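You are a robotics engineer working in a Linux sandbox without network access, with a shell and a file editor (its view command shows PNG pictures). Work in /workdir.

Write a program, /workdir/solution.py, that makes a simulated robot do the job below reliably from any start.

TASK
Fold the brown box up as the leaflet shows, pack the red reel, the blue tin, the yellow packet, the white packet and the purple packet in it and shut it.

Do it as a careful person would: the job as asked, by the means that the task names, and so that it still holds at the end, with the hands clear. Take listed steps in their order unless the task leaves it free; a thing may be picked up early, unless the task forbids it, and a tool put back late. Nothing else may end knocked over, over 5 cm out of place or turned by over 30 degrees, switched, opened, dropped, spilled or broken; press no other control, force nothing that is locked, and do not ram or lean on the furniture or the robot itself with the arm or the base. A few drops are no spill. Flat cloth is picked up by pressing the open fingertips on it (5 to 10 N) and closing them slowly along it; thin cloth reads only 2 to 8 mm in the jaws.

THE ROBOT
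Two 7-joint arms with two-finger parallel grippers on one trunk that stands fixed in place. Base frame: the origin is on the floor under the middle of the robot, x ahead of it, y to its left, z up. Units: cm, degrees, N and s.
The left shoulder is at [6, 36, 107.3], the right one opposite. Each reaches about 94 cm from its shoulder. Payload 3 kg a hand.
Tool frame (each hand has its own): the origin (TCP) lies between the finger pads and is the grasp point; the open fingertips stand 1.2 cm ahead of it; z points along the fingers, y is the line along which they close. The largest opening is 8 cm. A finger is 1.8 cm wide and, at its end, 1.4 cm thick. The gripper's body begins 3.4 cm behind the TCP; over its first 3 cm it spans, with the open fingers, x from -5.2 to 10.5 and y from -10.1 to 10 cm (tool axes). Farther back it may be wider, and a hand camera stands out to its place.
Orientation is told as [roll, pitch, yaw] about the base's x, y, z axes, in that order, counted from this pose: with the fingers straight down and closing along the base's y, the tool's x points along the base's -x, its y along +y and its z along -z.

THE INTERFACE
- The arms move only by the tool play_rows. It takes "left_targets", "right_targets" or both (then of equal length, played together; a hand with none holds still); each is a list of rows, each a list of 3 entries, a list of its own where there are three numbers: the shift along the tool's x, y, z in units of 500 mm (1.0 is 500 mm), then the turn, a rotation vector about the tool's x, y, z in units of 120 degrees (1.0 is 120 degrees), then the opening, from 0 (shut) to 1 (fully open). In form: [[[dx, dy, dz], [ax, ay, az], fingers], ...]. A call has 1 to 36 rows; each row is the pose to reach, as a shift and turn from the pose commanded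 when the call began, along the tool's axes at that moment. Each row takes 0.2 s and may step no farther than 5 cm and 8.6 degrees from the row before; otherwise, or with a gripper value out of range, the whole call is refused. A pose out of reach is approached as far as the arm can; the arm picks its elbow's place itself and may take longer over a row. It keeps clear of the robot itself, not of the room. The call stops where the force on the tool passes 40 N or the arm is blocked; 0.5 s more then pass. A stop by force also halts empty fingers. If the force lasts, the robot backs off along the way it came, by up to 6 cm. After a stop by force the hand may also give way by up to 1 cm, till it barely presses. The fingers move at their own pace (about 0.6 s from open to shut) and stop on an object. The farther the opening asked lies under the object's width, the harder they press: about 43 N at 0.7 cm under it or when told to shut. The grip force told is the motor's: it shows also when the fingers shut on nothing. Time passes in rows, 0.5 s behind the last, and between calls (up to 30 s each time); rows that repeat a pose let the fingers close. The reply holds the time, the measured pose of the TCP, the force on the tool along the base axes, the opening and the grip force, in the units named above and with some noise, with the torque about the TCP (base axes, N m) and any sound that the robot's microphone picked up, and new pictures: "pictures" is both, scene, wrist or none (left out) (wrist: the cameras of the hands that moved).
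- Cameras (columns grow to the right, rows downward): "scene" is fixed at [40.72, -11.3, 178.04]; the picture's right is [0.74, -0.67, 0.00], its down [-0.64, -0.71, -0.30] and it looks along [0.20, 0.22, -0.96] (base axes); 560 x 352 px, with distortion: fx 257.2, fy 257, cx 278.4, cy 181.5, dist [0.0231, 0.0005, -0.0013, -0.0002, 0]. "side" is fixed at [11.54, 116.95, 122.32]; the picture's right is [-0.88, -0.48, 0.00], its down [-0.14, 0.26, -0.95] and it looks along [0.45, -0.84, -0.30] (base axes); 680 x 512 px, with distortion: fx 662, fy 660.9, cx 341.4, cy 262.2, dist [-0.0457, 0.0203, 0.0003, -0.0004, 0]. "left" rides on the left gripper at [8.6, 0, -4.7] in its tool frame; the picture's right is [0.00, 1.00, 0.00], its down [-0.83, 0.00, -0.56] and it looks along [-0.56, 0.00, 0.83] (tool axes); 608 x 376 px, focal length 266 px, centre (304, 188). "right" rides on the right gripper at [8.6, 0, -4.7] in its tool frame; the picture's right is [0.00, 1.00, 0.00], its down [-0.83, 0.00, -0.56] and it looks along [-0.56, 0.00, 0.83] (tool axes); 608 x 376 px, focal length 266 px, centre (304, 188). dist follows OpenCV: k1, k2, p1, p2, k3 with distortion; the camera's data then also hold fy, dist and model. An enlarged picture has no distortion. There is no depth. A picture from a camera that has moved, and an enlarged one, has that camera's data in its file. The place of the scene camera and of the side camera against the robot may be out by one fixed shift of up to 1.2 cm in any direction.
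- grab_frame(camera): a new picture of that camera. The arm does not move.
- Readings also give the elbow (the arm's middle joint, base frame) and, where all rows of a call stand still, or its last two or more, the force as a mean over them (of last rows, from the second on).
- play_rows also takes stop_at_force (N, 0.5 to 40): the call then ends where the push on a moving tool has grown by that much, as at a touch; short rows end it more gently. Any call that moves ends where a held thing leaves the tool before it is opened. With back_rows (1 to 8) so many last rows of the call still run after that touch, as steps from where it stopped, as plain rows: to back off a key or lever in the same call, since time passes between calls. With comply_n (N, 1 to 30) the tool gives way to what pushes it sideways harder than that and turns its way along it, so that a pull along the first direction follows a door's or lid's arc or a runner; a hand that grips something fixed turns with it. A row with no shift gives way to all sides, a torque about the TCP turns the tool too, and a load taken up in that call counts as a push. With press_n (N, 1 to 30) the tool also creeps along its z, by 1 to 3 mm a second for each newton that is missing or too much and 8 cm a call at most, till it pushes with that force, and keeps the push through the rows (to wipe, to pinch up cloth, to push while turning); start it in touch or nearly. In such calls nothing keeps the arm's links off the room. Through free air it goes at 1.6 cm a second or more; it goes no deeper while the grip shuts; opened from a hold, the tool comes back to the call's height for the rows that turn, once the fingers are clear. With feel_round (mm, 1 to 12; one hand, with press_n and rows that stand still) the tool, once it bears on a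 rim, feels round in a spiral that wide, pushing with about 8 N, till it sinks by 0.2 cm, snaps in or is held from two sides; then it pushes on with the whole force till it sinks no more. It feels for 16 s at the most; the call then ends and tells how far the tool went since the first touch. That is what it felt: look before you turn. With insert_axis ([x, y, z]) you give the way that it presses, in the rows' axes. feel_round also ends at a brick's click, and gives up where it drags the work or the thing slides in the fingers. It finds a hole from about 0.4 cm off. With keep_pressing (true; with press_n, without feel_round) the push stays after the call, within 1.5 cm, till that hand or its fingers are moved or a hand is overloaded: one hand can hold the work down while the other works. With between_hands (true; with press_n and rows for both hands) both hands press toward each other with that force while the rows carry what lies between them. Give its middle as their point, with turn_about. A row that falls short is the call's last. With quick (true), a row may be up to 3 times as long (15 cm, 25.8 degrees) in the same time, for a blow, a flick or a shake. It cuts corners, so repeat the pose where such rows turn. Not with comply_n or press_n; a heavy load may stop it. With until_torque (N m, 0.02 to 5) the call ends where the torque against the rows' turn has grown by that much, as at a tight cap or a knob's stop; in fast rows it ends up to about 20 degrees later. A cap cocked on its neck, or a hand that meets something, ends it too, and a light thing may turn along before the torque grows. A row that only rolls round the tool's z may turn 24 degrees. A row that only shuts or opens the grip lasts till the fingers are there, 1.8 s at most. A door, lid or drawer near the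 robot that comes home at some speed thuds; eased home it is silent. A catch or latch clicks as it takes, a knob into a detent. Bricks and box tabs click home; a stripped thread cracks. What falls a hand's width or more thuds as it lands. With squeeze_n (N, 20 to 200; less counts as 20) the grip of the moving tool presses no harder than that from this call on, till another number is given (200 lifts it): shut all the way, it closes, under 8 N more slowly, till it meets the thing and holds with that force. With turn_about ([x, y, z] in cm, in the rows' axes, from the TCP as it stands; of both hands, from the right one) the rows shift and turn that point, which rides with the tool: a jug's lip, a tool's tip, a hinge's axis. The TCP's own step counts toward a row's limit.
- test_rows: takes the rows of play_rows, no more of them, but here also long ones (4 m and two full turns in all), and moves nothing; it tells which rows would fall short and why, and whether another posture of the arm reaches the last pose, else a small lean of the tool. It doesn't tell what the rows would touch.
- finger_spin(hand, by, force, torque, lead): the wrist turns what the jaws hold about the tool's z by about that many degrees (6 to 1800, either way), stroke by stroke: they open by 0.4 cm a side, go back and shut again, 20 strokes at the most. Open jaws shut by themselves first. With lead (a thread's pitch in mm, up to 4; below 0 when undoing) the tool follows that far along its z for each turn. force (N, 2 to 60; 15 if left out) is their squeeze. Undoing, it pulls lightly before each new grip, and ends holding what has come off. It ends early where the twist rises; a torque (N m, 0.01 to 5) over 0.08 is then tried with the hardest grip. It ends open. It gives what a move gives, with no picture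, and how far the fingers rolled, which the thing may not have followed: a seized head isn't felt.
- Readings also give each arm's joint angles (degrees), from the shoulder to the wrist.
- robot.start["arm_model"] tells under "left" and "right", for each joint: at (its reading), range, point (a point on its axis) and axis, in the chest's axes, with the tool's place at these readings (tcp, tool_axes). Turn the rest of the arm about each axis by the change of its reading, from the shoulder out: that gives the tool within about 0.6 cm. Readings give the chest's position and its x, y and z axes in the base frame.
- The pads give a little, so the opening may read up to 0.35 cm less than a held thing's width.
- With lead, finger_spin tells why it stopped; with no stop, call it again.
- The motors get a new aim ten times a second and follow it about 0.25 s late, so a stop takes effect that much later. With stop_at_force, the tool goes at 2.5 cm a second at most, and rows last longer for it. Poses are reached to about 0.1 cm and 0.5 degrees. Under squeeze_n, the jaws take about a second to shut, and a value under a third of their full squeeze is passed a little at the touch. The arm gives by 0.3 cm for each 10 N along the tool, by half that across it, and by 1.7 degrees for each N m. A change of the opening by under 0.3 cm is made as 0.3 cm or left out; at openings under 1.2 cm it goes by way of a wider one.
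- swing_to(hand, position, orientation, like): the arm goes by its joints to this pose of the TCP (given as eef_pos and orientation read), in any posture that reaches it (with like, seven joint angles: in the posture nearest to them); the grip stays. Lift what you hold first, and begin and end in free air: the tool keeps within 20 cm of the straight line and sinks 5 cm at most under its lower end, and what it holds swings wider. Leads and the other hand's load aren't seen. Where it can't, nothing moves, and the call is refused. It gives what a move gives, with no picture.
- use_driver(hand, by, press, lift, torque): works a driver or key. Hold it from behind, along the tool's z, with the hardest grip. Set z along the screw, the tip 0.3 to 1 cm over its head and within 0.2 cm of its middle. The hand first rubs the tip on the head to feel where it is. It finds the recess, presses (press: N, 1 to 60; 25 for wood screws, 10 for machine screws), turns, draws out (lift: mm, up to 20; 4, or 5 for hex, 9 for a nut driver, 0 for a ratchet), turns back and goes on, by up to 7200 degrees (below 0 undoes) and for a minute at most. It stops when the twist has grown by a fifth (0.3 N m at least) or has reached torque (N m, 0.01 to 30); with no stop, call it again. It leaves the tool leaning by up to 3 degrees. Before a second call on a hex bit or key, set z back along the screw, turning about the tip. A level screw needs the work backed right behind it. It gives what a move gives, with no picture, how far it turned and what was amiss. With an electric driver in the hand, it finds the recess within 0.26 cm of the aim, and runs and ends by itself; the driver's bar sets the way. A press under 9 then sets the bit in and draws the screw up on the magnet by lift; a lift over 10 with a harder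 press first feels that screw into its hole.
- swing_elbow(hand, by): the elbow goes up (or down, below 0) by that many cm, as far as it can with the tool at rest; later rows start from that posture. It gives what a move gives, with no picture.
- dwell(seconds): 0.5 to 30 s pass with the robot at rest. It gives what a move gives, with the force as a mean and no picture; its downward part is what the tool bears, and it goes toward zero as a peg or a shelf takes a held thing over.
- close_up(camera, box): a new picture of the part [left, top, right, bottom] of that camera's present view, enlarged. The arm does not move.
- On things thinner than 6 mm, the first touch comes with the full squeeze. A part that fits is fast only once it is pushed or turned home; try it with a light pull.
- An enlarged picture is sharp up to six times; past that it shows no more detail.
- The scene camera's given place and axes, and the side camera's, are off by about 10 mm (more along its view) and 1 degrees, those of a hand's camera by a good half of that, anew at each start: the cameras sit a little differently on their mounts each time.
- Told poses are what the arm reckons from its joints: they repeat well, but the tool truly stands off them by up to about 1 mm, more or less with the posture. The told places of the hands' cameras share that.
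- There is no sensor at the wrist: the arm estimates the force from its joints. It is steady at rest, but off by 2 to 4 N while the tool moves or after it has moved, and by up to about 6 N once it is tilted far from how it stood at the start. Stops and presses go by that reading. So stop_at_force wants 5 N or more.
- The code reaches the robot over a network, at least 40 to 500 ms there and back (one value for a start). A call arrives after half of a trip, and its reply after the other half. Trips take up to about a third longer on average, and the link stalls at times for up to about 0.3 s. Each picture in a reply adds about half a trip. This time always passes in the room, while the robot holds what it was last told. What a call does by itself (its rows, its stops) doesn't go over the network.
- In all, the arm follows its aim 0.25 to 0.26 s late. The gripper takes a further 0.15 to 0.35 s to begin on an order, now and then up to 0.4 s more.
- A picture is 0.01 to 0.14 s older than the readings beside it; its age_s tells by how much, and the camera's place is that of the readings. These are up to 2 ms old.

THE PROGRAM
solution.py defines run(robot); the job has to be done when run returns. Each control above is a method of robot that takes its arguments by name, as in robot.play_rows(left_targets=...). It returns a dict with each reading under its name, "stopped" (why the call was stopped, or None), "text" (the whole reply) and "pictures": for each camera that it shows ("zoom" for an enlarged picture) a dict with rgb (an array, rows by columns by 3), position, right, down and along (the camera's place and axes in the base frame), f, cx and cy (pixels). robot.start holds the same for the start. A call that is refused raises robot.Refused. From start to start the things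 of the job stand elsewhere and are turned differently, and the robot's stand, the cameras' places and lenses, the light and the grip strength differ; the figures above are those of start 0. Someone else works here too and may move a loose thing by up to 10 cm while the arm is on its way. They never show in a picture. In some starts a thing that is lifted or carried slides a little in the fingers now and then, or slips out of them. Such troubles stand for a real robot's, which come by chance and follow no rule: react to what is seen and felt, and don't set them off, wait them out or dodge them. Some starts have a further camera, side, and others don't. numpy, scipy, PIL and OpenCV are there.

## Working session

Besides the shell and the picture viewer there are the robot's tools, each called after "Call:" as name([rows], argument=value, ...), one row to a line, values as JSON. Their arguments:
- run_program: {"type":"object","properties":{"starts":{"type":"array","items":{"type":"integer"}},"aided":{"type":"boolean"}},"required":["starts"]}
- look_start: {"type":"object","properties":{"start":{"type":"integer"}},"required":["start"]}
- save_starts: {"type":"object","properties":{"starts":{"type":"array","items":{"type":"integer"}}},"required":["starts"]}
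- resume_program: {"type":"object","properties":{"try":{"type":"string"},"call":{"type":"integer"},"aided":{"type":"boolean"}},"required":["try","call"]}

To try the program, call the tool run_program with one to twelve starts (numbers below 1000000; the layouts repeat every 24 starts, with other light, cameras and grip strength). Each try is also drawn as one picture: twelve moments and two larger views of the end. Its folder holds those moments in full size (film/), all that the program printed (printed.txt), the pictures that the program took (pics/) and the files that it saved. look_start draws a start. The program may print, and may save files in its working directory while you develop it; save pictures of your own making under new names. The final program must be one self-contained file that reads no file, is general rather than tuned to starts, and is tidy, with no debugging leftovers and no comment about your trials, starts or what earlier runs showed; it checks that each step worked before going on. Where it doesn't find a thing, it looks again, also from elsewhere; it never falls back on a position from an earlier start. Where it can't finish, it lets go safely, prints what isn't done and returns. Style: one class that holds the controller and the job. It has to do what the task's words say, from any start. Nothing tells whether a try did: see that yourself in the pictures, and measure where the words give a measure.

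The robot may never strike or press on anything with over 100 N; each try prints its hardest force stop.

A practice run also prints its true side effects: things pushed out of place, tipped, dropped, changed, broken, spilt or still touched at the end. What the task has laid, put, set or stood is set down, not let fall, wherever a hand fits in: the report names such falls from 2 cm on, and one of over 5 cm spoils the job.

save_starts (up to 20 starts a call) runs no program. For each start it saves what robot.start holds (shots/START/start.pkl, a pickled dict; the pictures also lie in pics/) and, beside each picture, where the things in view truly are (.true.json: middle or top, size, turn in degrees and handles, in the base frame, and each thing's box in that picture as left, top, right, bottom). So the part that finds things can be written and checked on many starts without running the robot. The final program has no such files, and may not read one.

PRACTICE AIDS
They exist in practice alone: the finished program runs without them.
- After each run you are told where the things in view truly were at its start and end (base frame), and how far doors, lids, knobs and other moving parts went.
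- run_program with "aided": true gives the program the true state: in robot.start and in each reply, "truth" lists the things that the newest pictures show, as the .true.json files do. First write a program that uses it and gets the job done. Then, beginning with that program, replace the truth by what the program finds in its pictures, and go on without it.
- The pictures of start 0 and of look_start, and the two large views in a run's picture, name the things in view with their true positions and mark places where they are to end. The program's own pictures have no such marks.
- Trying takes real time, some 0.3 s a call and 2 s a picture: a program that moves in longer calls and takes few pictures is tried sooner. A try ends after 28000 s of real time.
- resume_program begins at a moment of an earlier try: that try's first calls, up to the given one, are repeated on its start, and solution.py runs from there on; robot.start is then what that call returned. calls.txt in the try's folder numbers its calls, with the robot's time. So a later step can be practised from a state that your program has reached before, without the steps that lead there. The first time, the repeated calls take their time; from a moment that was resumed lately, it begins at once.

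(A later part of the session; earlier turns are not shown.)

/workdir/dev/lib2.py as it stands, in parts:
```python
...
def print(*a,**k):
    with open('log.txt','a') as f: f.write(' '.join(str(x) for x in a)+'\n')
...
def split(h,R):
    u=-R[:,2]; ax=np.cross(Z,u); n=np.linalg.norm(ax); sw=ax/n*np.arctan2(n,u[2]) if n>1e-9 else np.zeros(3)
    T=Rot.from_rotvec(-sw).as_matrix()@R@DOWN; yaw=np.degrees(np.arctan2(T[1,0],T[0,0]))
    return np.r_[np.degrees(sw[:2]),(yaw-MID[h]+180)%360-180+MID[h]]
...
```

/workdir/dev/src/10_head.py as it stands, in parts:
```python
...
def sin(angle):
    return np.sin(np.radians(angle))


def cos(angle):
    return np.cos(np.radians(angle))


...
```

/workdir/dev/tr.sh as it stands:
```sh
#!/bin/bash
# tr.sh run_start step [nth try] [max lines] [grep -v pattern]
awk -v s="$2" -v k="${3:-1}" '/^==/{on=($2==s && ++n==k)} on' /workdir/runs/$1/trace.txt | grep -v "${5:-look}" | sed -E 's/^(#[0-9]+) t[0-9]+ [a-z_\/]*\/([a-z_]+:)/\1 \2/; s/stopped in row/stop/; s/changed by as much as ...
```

```bash
cd /workdir && ls runs/077_start56 | head -20; ls runs/077_start56/film; grep -n "" runs/077_start56/log.txt | sed -n '/== 13/,$p' | cut -c1-200 | head -90
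```

```text
calls.txt
film
film.png
log.txt
pics
printed.txt
snap001.pkl
snap002.pkl
snap003.pkl
snap004.pkl
snap005.pkl
snap006.pkl
snap007.pkl
snap008.pkl
snap009.pkl
snap010.pkl
snap011.pkl
snap012.pkl
snap013.pkl
snap014.pkl
00_0s.png
01_116s.png
02_249s.png
03_553s.png
04_693s.png
05_927s.png
06_1046s.png
07_1111s.png
08_1178s.png
09_1306s.png
10_1413s.png
11_1523s.png
65:== 13 pack the yellow packet (call 316, t 779)
66:   #320 home_in yellow packet True [ 79.9   27.75 116.  ] [79.8, 27.8, 74.9] 117.0 0
67:  DROP ! yellow packet at -0.6,-3.9 -> [-0.5 -3.7  1.1] 123.0 0
68:  #328 WITHDRAW dropped ['pack', 'bring', 'put2', 'put', 'drop']
69:  #328 t811  [50.5, 1.7, 74.1] -180.0 0 BaWa=39
70:   #329 ! pack/withdraw/withdraw: stopped in row 14 (left hand): changed by as much as was asked
71:   search yellow packet
72:   found [ 51.25   5.5  120.  ] [51.0, 5.8, 75.2]
73:   #342 home_in yellow packet True [ 50.95   5.7  126.  ] [51.0, 5.8, 75.2] 124.0 0
74:   #346 ! pack/bring/slide: stopped in row 4 (left hand): changed by as much as was asked
75:   #348 slide yellow packet True [ 51.04   5.56 124.  ] [51.1, 5.6, 75.2] 124.0 0
76:   #351 home_in yellow packet True [ 51.14   5.36 126.  ] [51.1, 5.6, 75.2] 124.0 0
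77:   #356 ! pack/bring/put: stopped in row 5 (left hand): the held thing left the tool
78:  #356 WITHDRAW the thing slipped out of the fingers ['bring', 'put2', 'put', 'go2', 'go', 'move']
79:  #356 t864  [50.6, 2.0, 74.1] -179.0 0 
80:   #357 ! pack/withdraw/withdraw: stopped in row 12 (left hand): changed by as much as was asked
81:   search yellow packet
82:   found [ 50.5    5.25 120.  ] [50.3, 5.4, 75.2]
83:   #369 home_in yellow packet True [ 50.3    5.35 120.  ] [50.3, 5.4, 75.2] 120.0 0
84:   #375 slide yellow packet True [ 50.83   2.21 120.  ] [50.9, 2.2, 75.2] 119.0 0
85:   #378 home_in yellow packet True [ 50.93   2.21 120.  ] [50.9, 2.2, 75.2] 119.0 0
86:   #385 ! pack/bring/put: stopped in row 5 (left hand): changed by as much as was asked
87:  #392 t934 look [ 51.07   0.53 179.25] n[250, 250] [51.0, 0.5, 74.1] 179.0 0 BaWa=36
88:   #394 pack yellow packet True [45.7   2.61  0.  ] [45.4, 4.7, 75.2] 90.0 0
89:== 14 pack the purple packet (call 394, t 934)
90:   #398 home_in purple packet True [ 61.07 -40.93 130.  ] [61.1, -40.9, 74.9] -49.0 0
91:  DROP ! purple packet at 5.1,2.7 -> [5.  2.8 2.1] -52.0 14
92:  #407 WITHDRAW dropped ['pack', 'bring', 'put2', 'put', 'drop']
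93:  #407 t970  [51.0, 0.5, 74.1] 179.0 0 
94:   #410 ! pack/withdraw/withdraw: stopped in row 14 (right hand): changed by as much as was asked
95:   search purple packet
96:   found [ 45.5   -2.75 120.  ] [45.2, -2.3, 76.2]
97:   #421 home_in purple packet True [ 46.1   -2.05 116.  ] [45.2, -2.3, 76.2] -55.0 14
98:   #423 ! pack/bring/slide: stopped in row 13 (left hand): changed by as much as was asked
99:   #427 slide purple packet True [ 45.14  -2.3  102.  ] [44.6, -2.5, 76.2] -59.0 14
100:   #430 home_in purple packet True [ 44.54  -3.   126.  ] [44.6, -2.5, 76.2] -59.0 14
101:  #444 t1045 look [ 50.75   0.28 176.54] n[242, 243] [50.7, 0.2, 74.1] 177.0 0 
102:   #446 pack purple packet True [56.61  3.26 86.  ] [56.5, 3.7, 75.2] -92.0 0
103:   search purple packet
104:   found [56.75  3.5  90.  ] [56.5, 3.7, 75.2]
105:   #454 home_in purple packet True [56.45  3.7  88.  ] [56.5, 3.7, 75.2] -92.0 0
106:   #460 slide purple packet True [52.34 -1.91 88.  ] [52.3, -1.9, 75.2] -92.0 0
107:   #463 home_in purple packet True [52.34 -2.01 88.  ] [52.3, -1.9, 75.2] -92.0 0
108:   #470 ! pack/bring/put: stopped in row 5 (left hand): changed by as much as was asked
109:  #477 t1110 look [ 50.49  -1.16 182.86] n[231, 63] [50.4, -1.2, 74.1] -177.0 0 BaWa=34 InWa=87 Li=-1 WaTo=92
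110:   #479 pack purple packet True [56.41  2.45 92.  ] [56.3, 2.9, 75.2] -87.0 0
111:   search purple packet
112:   found [56.5   2.75 90.  ] [56.3, 2.9, 75.2]
113:   #488 home_in purple packet True [56.3   2.95 94.  ] [56.3, 2.9, 75.2] -87.0 0
114:   #494 slide purple packet True [51.96 -3.85 92.  ] [51.9, -3.8, 75.2] -88.0 0
115:   #497 home_in purple packet True [51.96 -4.55 92.  ] [51.9, -3.8, 75.2] -88.0 0
116:   #504 ! pack/bring/put: stopped in row 5 (left hand): changed by as much as was asked
117:  #511 t1177 look [ 50.06  -1.41 182.51] n[236, 57] [50.0, -1.4, 74.1] -178.0 0 
118:   #513 pack purple packet True [55.84  2.1  92.  ] [55.7, 2.6, 75.2] -88.0 0
119:== 15 pack the white packet (call 513, t 1177)
120:   #518 home_in white packet True [ 53.83 -47.13  24.  ] [53.9, -47.1, 74.8] -156.0 0
121:  #533 t1223 look [ 50.06  -1.26 182.53] n[240, 60] [50.0, -1.3, 74.1] -177.0 0 
122:   #535 pack white packet True [50.09  0.09 90.  ] [50.0, 0.5, 75.1] -87.0 0
123:== 16 pack the red reel (call 535, t 1223)
124:   #539 home_in red reel True [60.75 33.4   0.  ] [60.6, 33.4, 74.9] -113.0 0
125:   #546 ! pack/bring/put: stopped in row 9 (left hand): changed by as much as was asked
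126:  #553 t1264 look [ 50.07  -1.25 182.55] n[244, 62] [50.0, -1.3, 74.1] -177.0 0 
127:   #555 pack red reel True [54.44 -5.27  0.  ] [54.3, -5.1, 75.2] -150.0 0
128:== 17 pack the blue tin (call 555, t 1264)
129:   #559 home_in blue tin True [72.15 31.05  0.  ] [72.0, 31.1, 74.9] 172.0 0
130:  #574 t1306 look [ 50.06  -1.24 182.57] n[248, 57] [50.0, -1.3, 74.1] -177.0 0 
131:   #576 pack blue tin True [46.06 -5.53  0.  ] [46.1, -5.4, 75.2] 136.0 0
132:== 18 shut the box (call 576, t 1306)
133:  #586 WITHDRAW injected ['attempt', 'f', 'fold', 'shut', 'go2']
134:  #586 t1337  [50.2, -1.3, 74.1] -178.0 0 BaWa=87 Li=81 LiFl=102 rSi=91
135:== 18 shut the box (call 590, t 1344)
136:  #596 t1354 look [ 50.14  -1.2  182.36] n[261, 261] [50.1, -1.2, 74.1] -178.0 0 BaWa=84 lBaEa=93 lSi=91 Li=45 LiFl=79 rBaEa=93
137:   measure lid 52 45.3
138:   #609 ! shut: stopped in row 26 (left hand): passed its limit at 42 N 
139:  #612 WITHDRAW a hand was stopped ['f', 'fold', 'shut', 'go2', 'go', 'move']
140:  #612 t1394  [50.5, -1.2, 74.1] -177.0 0 BaWa=90 lBaEa=92 Li=86 LiFl=93
141:== 18 shut the box (call 616, t 1403)
142:  #622 t1413 look [ 50.11  -1.13 182.65] n[238, 238] [50.1, -1.2, 74.1] -177.0 0 BaWa=86 Li=51 LiFl=79
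143:   measure lid 64 51.4
144:   #634 ! shut: stopped in row 6 (right hand): passed its limit at 42 N 
145:  #637 WITHDRAW a hand was stopped ['f', 'fold', 'shut', 'go2', 'go', 'move']
146:  #637 t1447  [50.4, -1.2, 74.1] -177.0 0 BaWa=89 Li=76 rBaEa=91
147:== 18 shut the box (call 641, t 1455)
148:  #647 t1464 look [ 50.34  -1.18 182.59] n[246, 246] [50.3, -1.2, 74.1] -177.0 0 BaWa=83 Li=52
149:   measure lid 64 51.5
150:   #660 ! shut: stopped in row 27 (left hand): passed its limit at 42 N 
151:  #663 WITHDRAW a hand was stopped ['f', 'fold', 'shut', 'go2', 'go', 'move']
152:  #663 t1505  [50.5, -1.2, 74.1] -177.0 0 BaWa=90 Li=86 LiFl=93 rBaEa=92 rLiWi=93
153:END call 669 t 1523
```

View /workdir/runs/077_start56/film.png

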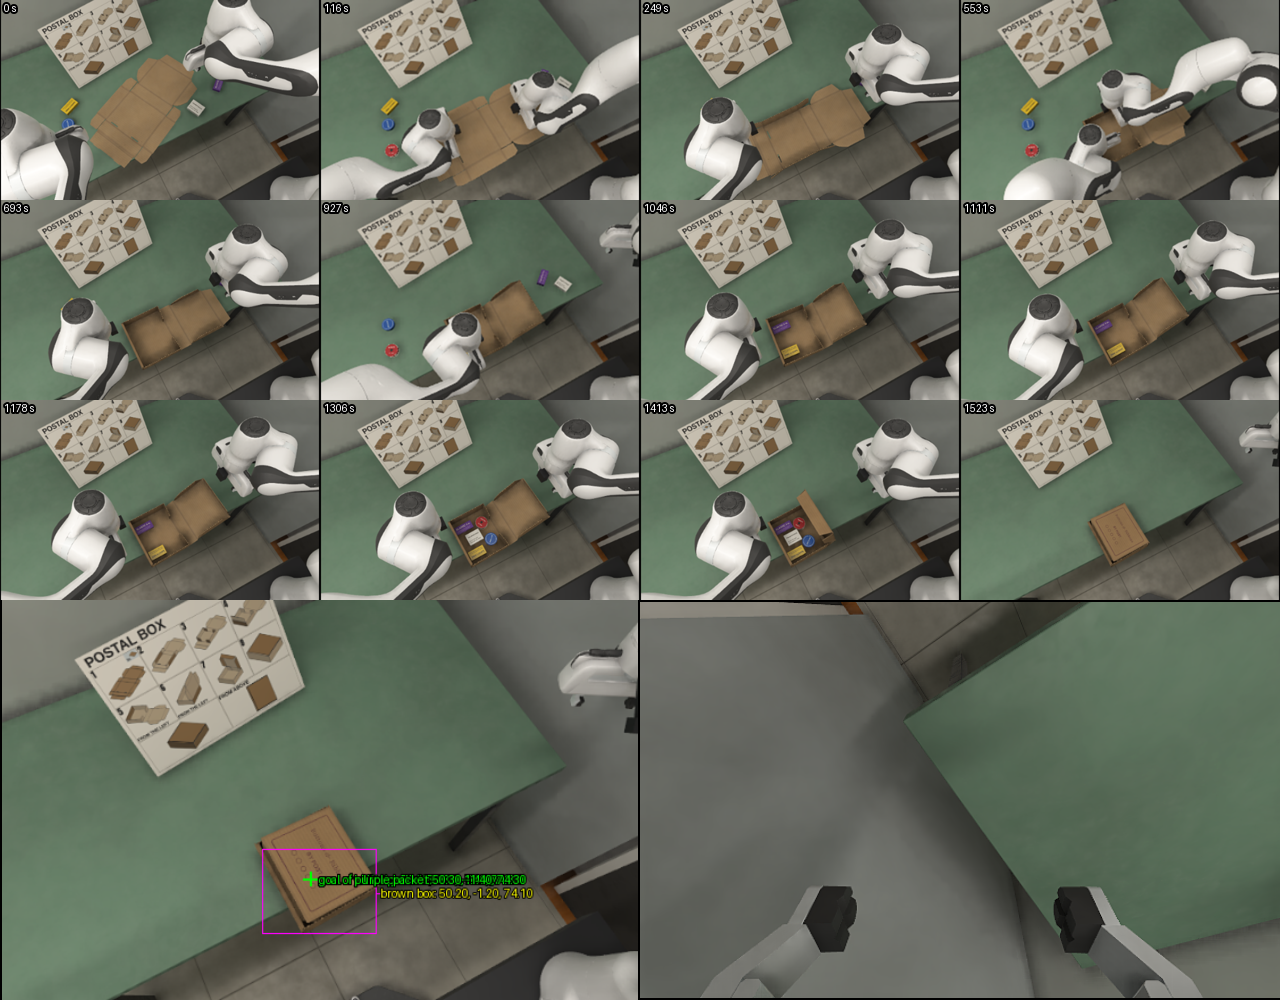

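```bash
cd /workdir && W=170 dev/tr.sh 077_start56 18 1 14; W=170 dev/tr.sh 077_start56 18 2 30; echo; W=170 dev/tr.sh 076_start42 18 1 30; ls runs/077_start56/pics | tail -20
```

```text
== 18 shut the box
#577 t1311 travel:321 L(-0.0,-11.3,11.0) F-1,3,0 w4.9 e45 R(-0.1,31.6,11.1) F1,0,-2 w6.0 e64 
#578 swing:382 R(-0.0,31.7,11.1) F0,0,-1 w6.0 e31 
#579 t1315 travel:328 L(-0.1,-11.3,4.4) F2,1,0 w4.9 e42 R(0.1,31.6,4.9) F1,0,-2 w6.0 e34 
#580 t1316 shut:1204 L(-0.1,-9.6,4.4) F2,2,-2 w4.9 e41 
#581 t1322 shut:1209 R(0.1,10.6,9.7) F1,2,-3 w6.0 e38 B50.1,-1.2,74.1,-177,0 BaWa=58 Li=47
#582 t1325 shut:1211 R(0.1,5.2,8.2) F2,1,-1 w6.0 e26 B50.1,-1.1,74.1,-178,0 BaWa=85 Li=62 rBaEa=98
#583 t1326 shut:1213 R(0.1,4.0,7.6) F0,0,-1 w6.0 e14 B50.1,-1.2,74.1,-178,0 BaWa=90 Li=68 rBaEa=96
#584 t1330 shut:1214 L(-0.1,-9.6,14.4) F0,1,-1 w4.9 e46 rSi=91
#585 t1334 shut:1215 L(-0.1,-7.6,8.6) F2,-1,0 w4.9 e42 BaWa=88 Li=70 LiFl=102
#586 t1337 shut:1217 L(-0.0,-7.8,6.6) F-1,1,0 w4.9 e41 R(0.1,3.5,6.7) F0,2,-1 w6.0 e7 B50.2,-1.3,74.1,-178,0 Li=81
#587 grip:1347 L(-0.1,-7.9,6.5) F0,1,-1 w7.9 e42 
#588 lift:1348 L(-0.0,-7.8,10.9) F0,4,-2 w7.9 e43 B50.1,-1.3,74.1,-178,0 LiFl=93 rBaEa=94
#589 grip:1347 R(0.1,3.4,6.7) F0,-1,-1 w8.0 e7 lBaEa=93
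== 18 shut the box
#597 t1358 travel:321 L(-0.0,-11.2,11.1) F0,4,0 w4.9 e45 R(0.0,31.7,11.1) F2,-1,-1 w6.0 e58 
#598 swing:382 R(-0.0,31.6,11.1) F2,0,-2 w6.0 e31 
#599 t1362 travel:328 L(-0.1,-11.2,4.5) F0,4,0 w4.9 e43 R(0.1,31.7,4.9) F0,0,-1 w6.0 e34 
#600 t1363 shut:1204 L(-0.0,-9.6,4.5) F1,3,-2 w4.9 e42 rBaEa=92
#601 t1366 shut:1206 R(0.0,15.7,6.3) F2,-1,-2 w6.0 e39 BaWa=45
#602 t1371 shut:1207 R(0.1,7.0,6.6) F1,1,-2 w6.0 e19 B50.1,-1.2,74.1,-177,0 BaWa=87 Li=66
#603 t1374 shut:1213 R(0.1,4.0,7.5) F1,1,-1 w6.0 e14 B50.2,-1.2,74.1,-177,0 BaWa=90 Li=67
#604 t1377 shut:1214 L(-0.0,-9.6,14.5) F2,1,1 w4.9 e46 BaWa=89 Li=69
#605 t1382 shut:1215 L(-0.0,-7.5,8.7) F0,1,0 w4.9 e43 BaWa=86 Li=73 LiFl=96
#606 t1384 shut:1217 L(0.0,-7.7,6.6) F1,4,1 w4.9 e42 R(0.1,3.5,6.7) F1,1,0 w6.0 e7 B50.2,-1.6,74.1,-178,0 Li=83 LiFl=93
#607 t1386 shut:1218 L(0.0,-11.7,8.5) F1,4,-2 w4.9 e45 lBaEa=91
#608 t1389 shut:1219 R(-0.1,2.7,6.0) F3,6,16 w6.0 e5 B50.4,-1.3,74.1,-177,0 BaWa=90 Li=86
#609 t1394 shut:1221 L(-0.1,-5.9,7.1) F1,0,6 w4.9 e41 B50.5,-1.2,74.1,-177,0  ! stop 26 (left hand): passed its limit at 42 N 
#613 grip:1347 L(-0.1,-6.0,7.2) F1,2,0 w7.9 e41 B50.3,-1.1,74.1,-176,0 
#614 lift:1348 L(-0.0,-6.0,10.9) F1,3,0 w7.9 e43 
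#615 grip:1347 R(-0.2,2.6,6.1) F1,0,1 w8.0 e5 B50.1,-1.2,74.1,-177,0 
#616 lift:1348 R(-0.2,2.7,10.7) F1,0,-2 w8.0 e5 BaWa=86 Li=76 LiFl=79

== 18 shut the box
#453 t1186 travel:321 L(-0.1,-11.2,11.0) F2,1,0 w4.9 e61 R(0.1,31.6,11.1) F2,1,4 w6.0 e59 
#454 swing:367 L(-0.0,-11.2,11.0) F2,2,0 w4.9 e30 
#455 swing:367 R(-0.0,31.7,11.1) F2,1,4 w6.0 e31 
#456 t1194 travel:328 L(0.0,-11.2,4.5) F1,2,1 w4.9 e35 R(-0.0,31.7,4.9) F1,1,2 w6.0 e35 
#457 t1196 shut:1188 L(0.0,-9.5,4.5) F2,2,-1 w4.9 e35 B50.6,1.8,74.1,-180,0 
#458 t1201 shut:1193 R(-0.0,10.7,9.6) F2,4,2 w6.0 e38 BaWa=82 Li=4
#459 t1205 shut:1195 R(-0.0,5.2,8.2) F1,2,6 w6.0 e25 B50.5,2.0,74.1,-180,0 BaWa=91 Li=53
#460 t1206 shut:1197 R(-0.0,4.0,7.6) F2,1,5 w6.0 e12 B50.6,1.9,74.1,-180,0 Li=67
#461 t1210 shut:1198 L(0.0,-9.5,14.5) F1,3,0 w4.9 e28 
#462 t1215 shut:1199 L(0.0,-7.6,8.7) F2,-1,0 w4.9 e32 LiFl=108
#463 t1217 shut:1201 L(-0.0,-7.9,6.6) F2,-2,-1 w4.9 e33 R(-0.0,3.6,6.8) F1,7,6 w6.0 e6 B50.6,1.9,74.1,180,0 Li=77 LiFl=113
#464 t1220 shut:1202 L(0.0,-11.7,8.5) F1,2,-1 w4.9 e32 LiFl=97
#465 t1222 shut:1203 R(-0.1,2.6,5.4) F-1,6,9 w6.0 e3 B50.6,2.5,74.1,-180,0 Li=92 LiFl=88
#466 t1229 shut:1205 L(0.1,-6.0,5.5) F1,1,1 w4.9 e34 
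#467 t1235 wait:1206 L(0.1,-6.0,5.5) F1,1,1 w4.9 e34 R(-0.1,2.6,5.4) F-1,5,9 w6.0 e3 
#468 t1238 lift:1207 L(0.1,-6.0,12.9) F0,1,0 w4.9 e29 R(-0.0,2.5,12.8) F0,2,3 w6.0 e3 BaWa=88 lBaEa=91
671_right.json
671_right.png
684_scene.json
684_scene.png
685_left.json
685_left.png
686_right.json
686_right.png
694_scene.json
694_scene.png
695_left.json
695_left.png
696_right.json
696_right.png
710_scene.json
710_scene.png
711_left.json
711_left.png
712_right.json
712_right.png
```

```bash
cd /workdir && grep -H "left the tool" runs/07[3567]_start*/trace.txt | cut -c1-220; echo; grep -H "pack [a-z]* [a-z]* \(True\|False\)" -B1 runs/07[56]_start*/log.txt | python3 -c "
import sys,re,numpy as np
L=sys.stdin.read().split('\n')
for a,b in zip(L,L[1:]):
    if ' look ' in a and ' pack ' in b:
        m=re.search(r'n\[.*?\] \[(.*?)\] (\S+)',a); c=np.array(eval('['+m[1]+']')); yaw=np.radians(float(m[2]))
        n=re.search(r'pack (\w+) \w+ (\w+) \[(.*?)\] \[(.*?)\] (\S+) (\S+)',b); e=np.array(n[3].split(),float); t=np.array(eval('['+n[4]+']'))
        R=np.array([[np.cos(yaw),np.sin(yaw)],[-np.sin(yaw),np.cos(yaw)]])
        print(b.split('/')[1][-2:],n[1][:3],n[2][0],'true',(R@(t-c)[:2]).round(1),round((float(n[5])-np.degrees(yaw))%180),'est',(R@(e[:2]-c[:2])).round(1),round((e[2]-np.degrees(yaw))%180))
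" | sort -k2,2 | awk '{printf "%s | ", $0; if (NR%2==0) print ""}'
```

```text
runs/073_start28/trace.txt:#197 t469 roll_front:1102 L(3.1,-7.8,3.5) F1,2,0 w2.1 e7 B51.1,2.2,74.2,-180,0 FrWa=90 InWa=50 ! stopped in row 3 (left hand): the held thing left the tool
runs/073_start34/trace.txt:#240 t625 latch_front:1115 L(3.1,-7.8,2.0) F-2,1,-0 w2.3 e8 B50.5,2.0,74.2,180,0 InWa=61 ! stopped in row 9 (left hand): the held thing left the tool
runs/073_start34/trace.txt:#245 t640 latch_front:1119 L(3.2,-7.5,1.6) F1,-1,-1 w2.8 e8 B50.5,2.0,74.3,-180,1 rFrEa=90 WaTo=94 ! stopped in row 10 (left hand): the held thing left the tool
runs/075_start36/trace.txt:#194 t457 roll_front:1102 L(3.1,-7.7,3.4) F-0,1,0 w2.1 e9 B50.8,1.9,74.2,179,0 InWa=51 ! stopped in row 3 (left hand): the held thing left the tool
runs/075_start37/trace.txt:#229 t505 roll_front:1102 L(3.2,-7.6,3.5) F1,3,2 w2.1 e8 B50.6,1.8,74.2,179,0 InWa=52 ! stopped in row 3 (left hand): the held thing left the tool
runs/075_start37/trace.txt:#231 t509 latch_front:1115 L(3.0,-7.7,2.3) F1,4,3 w2.1 e9 B50.7,1.8,74.2,179,0 InWa=63 WaTo=97 ! stopped in row 11 (left hand): the held thing left the tool
runs/075_start39/trace.txt:#176 t386 roll_front:1102 L(3.2,-7.8,3.4) F0,1,4 w2.3 e8 B50.7,1.7,74.2,179,0 InWa=53 WaTo=96 ! stopped in row 3 (left hand): the held thing left the tool
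runs/075_start39/trace.txt:#178 t389 latch_front:1115 L(3.1,-7.8,2.1) F-0,-0,2 w2.2 e7 B50.7,1.7,74.2,180,0 InWa=63 ! stopped in row 6 (left hand): the held thing left the tool
runs/075_start39/trace.txt:#318 t751 put:1248 R(-10.0,43.0,3.3) F-1,1,1 w2.4 e34  ! stopped in row 11 (right hand): the held thing left the tool
runs/075_start40/trace.txt:#253 t542 roll_front:1102 L(3.2,-7.7,3.1) F1,-1,1 w2.4 e9 B51.0,2.0,74.2,-179,0 InWa=51 ! stopped in row 3 (left hand): the held thing left the tool
runs/075_start40/trace.txt:#255 t544 latch_front:1115 L(3.1,-7.7,2.8) F2,0,1 w2.2 e9 B51.0,2.0,74.2,-179,0 InWa=57 ! stopped in row 3 (left hand): the held thing left the tool
runs/076_start42/trace.txt:#224 t549 latch_front:1129 L(3.1,-7.7,2.7) F0,2,1 w2.1 e8 B50.9,1.9,74.2,180,0 InWa=60 ! stopped in row 7 (left hand): the held thing left the tool
runs/076_start44/trace.txt:#189 t461 roll_front:1116 L(3.1,-7.6,3.4) F0,2,1 w2.3 e9 B51.1,2.1,74.2,178,0 InWa=48 ! stopped in row 3 (left hand): the held thing left the tool
runs/076_start45/trace.txt:#222 t582 roll_front:1116 L(3.2,-7.7,3.4) F1,2,1 w2.1 e9 B51.1,1.8,74.2,180,0 FrWa=90 InWa=53 ! stopped in row 3 (left hand): the held thing left the tool
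runs/076_start45/trace.txt:#224 t587 latch_front:1129 L(3.0,-7.7,2.4) F0,2,0 w2.1 e9 B51.1,1.7,74.2,180,0 InWa=62 ! stopped in row 13 (left hand): the held thing left the tool
runs/076_start46/trace.txt:#203 t567 roll_front:1116 L(3.0,-7.9,3.4) F-1,1,0 w2.3 e9 B55.6,1.6,74.2,178,0 InWa=53 WaTo=96 ! stopped in row 3 (left hand): the held thing left the tool
runs/076_start46/trace.txt:#205 t571 latch_front:1129 L(3.2,-7.8,2.3) F-1,1,1 w2.2 e10 B55.6,1.6,74.2,178,0 InWa=62 ! stopped in row 7 (left hand): the held thing left the tool
runs/076_start47/trace.txt:#225 t521 latch_front:1129 L(3.1,-7.7,2.8) F-0,-0,2 w2.3 e8 B50.9,1.9,74.2,179,0 InWa=56 WaTo=97 ! stopped in row 4 (left hand): the held thing left the tool
runs/077_start48/trace.txt:#345 t873 bring/put:1292 R(-10.9,42.5,3.4) F-0,-0,1 w0.0 e37  ! stopped in row 13 (right hand): the held thing left the tool
runs/077_start51/trace.txt:#214 t485 roll_front:1132 L(3.1,-7.7,3.5) F1,2,-1 w2.1 e9 B51.1,2.1,74.2,179,0 InWa=49 ! stopped in row 3 (left hand): the held thing left the tool
runs/077_start56/trace.txt:#201 t476 roll_front:1132 L(3.2,-7.8,3.4) F-0,4,1 w2.3 e7 B51.0,1.2,74.2,-180,0 FrWa=88 InWa=51 WaTo=96 ! stopped in row 3 (left hand): the held thing left the tool
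runs/077_start56/trace.txt:#202 t478 roll_front:1132 L(3.2,-7.7,3.1) F1,2,0 w2.3 e7 FrWa=90 InWa=53 ! stopped in row 2 (left hand): the held thing left the tool
runs/077_start56/trace.txt:#204 t481 latch_front:1145 L(3.1,-7.8,2.6) F4,1,2 w1.9 e7 B51.0,1.1,74.2,-180,0 InWa=64 ! stopped in row 7 (left hand): the held thing left the tool
runs/077_start56/trace.txt:#356 t864 bring/put:1292 L(1.8,-3.3,7.3) F-0,2,-1 w2.7 e40  ! stopped in row 5 (left hand): the held thing left the tool
runs/077_start59/trace.txt:#205 t494 roll_front:1132 L(3.0,-7.7,3.4) F0,0,1 w2.1 e9 B50.4,1.9,74.2,180,0 FrWa=90 InWa=52 WaTo=98 ! stopped in row 3 (left hand): the held thing left the tool
runs/077_start59/trace.txt:#207 t498 latch_front:1145 L(3.0,-7.7,2.1) F-1,0,1 w2.2 e9 B50.4,2.0,74.2,180,0 FrWa=89 InWa=63 ! stopped in row 12 (left hand): the held thing left the tool

36 blu T true [4.3 3.9] 25 est [4.4 4.3] 0 | 37 blu T true [4.2 4.2] 15 est [4.3 4.5] 0 | 
38 blu T true [4.2 4.2] 97 est [4.2 4.4] 1 | 39 blu T true [4.  4.4] 68 est [4.2 4.9] 1 | 
40 blu T true [4.3 4. ] 148 est [4.4 4.3] 1 | 41 blu T true [4.2 3.9] 49 est [4.4 4.4] 0 | 
42 blu T true [4.2 4.1] 98 est [4.3 4.5] 0 | 43 blu T true [4.1 4.3] 63 est [4.2 4.6] 0 | 
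44 blu T true [3.9 4.3] 135 est [4.  4.7] 1 | 45 blu T true [4.1 4.1] 88 est [4.2 4.3] 0 | 
46 blu T true [4.1 4.1] 173 est [4.2 4.6] 0 | 47 blu T true [4.1 4.2] 39 est [4.2 4.6] 0 | 
36 pur T true [-5.4 -3. ] 90 est [-5.5 -2.3] 88 | 37 pur T true [-5.2 -2.8] 90 est [-5.2 -2.4] 88 | 
38 pur T true [-5.6 -2.9] 92 est [-5.7 -2. ] 93 | 39 pur T true [-5.3 -2.8] 90 est [-5.4 -1.8] 91 | 
40 pur T true [-5.4 -2.8] 90 est [-5.4 -2.3] 89 | 41 pur T true [-5.4 -3.1] 90 est [-5.5 -2.5] 88 | 
42 pur T true [-5.3 -2.8] 90 est [-5.4 -2.4] 88 | 43 pur T true [-5.3 -2.7] 90 est [-5.3 -2.2] 88 | 
44 pur T true [-5.4 -2.9] 91 est [-5.4 -0.7] 89 | 45 pur T true [-5.3 -2.9] 91 est [-5.4 -2.4] 90 | 
46 pur T true [-5.4 -2.6] 89 est [-5.4 -2.1] 88 | 47 pur T true [-5.5 -2.8] 90 est [-5.6 -2.3] 88 | 
36 red T true [-4.1  4.2] 9 est [-4.2  4.6] 0 | 37 red T true [-4.1  4. ] 175 est [-4.1  4.2] 0 | 
38 red T true [-4.2  4. ] 2 est [-4.4  4.2] 1 | 39 red T true [-4.4  4.2] 25 est [-4.5  4.7] 1 | 
40 red T true [-4.2  4. ] 102 est [-4.2  4.3] 1 | 41 red T true [-4.2  4. ] 165 est [-4.2  4.4] 0 | 
42 red T true [-4.2  4.2] 61 est [-4.3  4.4] 0 | 43 red T true [-4.3  4.1] 89 est [-4.3  4.4] 0 | 
44 red T true [-4.4  4.1] 76 est [-4.5  4.6] 1 | 45 red T true [-4.2  4. ] 11 est [-4.3  4.3] 0 | 
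46 red T true [-4.3  4.1] 135 est [-4.3  4.4] 0 | 47 red T true [-4.3  4.1] 148 est [-4.4  4.4] 0 | 
36 whi T true [-0.1 -1.8] 89 est [-0.1 -1.2] 90 | 37 whi T true [ 0.1 -1.8] 91 est [ 0.  -1.4] 90 | 
38 whi T true [-0.3 -1.8] 91 est [-0.3 -1.3] 91 | 39 whi T true [-0.1 -1.7] 91 est [-0.1 -1.1] 91 | 
40 whi T true [-0.2 -1.8] 90 est [-0.2 -1.3] 91 | 41 whi T true [ 0.1 -1.7] 89 est [ 0.1 -1.2] 90 | 
42 whi T true [ 0.  -1.7] 90 est [-0.1 -1.2] 90 | 43 whi T true [-0.1 -1.7] 89 est [ 0.  -1.2] 90 | 
44 whi T true [-0.1 -1.6] 91 est [-0.1 -1. ] 91 | 45 whi T true [-0.1 -1.8] 90 est [-0.1 -1.5] 90 | 
46 whi T true [ 0.  -1.6] 90 est [-0.  -1.1] 90 | 47 whi T true [-0.2 -1.6] 91 est [-0.1 -1.2] 90 | 
36 yel T true [ 4.9 -2.7] 88 est [ 5.  -1.5] 90 | 37 yel T true [ 5.1 -2.7] 91 est [ 5.1 -1.6] 90 | 
38 yel T true [ 5.  -2.8] 88 est [ 5.  -1.5] 90 | 39 yel T true [ 4.9 -2.5] 90 est [ 5.  -1.6] 91 | 
40 yel T true [ 5.  -2.7] 93 est [ 5.1 -1.6] 91 | 41 yel T true [ 5.2 -2.7] 92 est [ 5.3 -2.2] 90 | 
42 yel T true [ 4.9 -2.6] 92 est [ 4.9 -1.9] 90 | 43 yel T true [ 5.3 -2.7] 90 est [ 5.4 -2.1] 90 | 
44 yel T true [ 5.1 -2.8] 89 est [ 5.2 -1.1] 90 | 45 yel T true [ 5.2 -2.7] 90 est [ 5.3 -1.7] 90 | 
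46 yel T true [ 5.1 -2.9] 89 est [ 5.3 -2.2] 90 | 47 yel T true [ 5.1 -2.7] 91 est [ 5.2 -1.6] 90 | 
```

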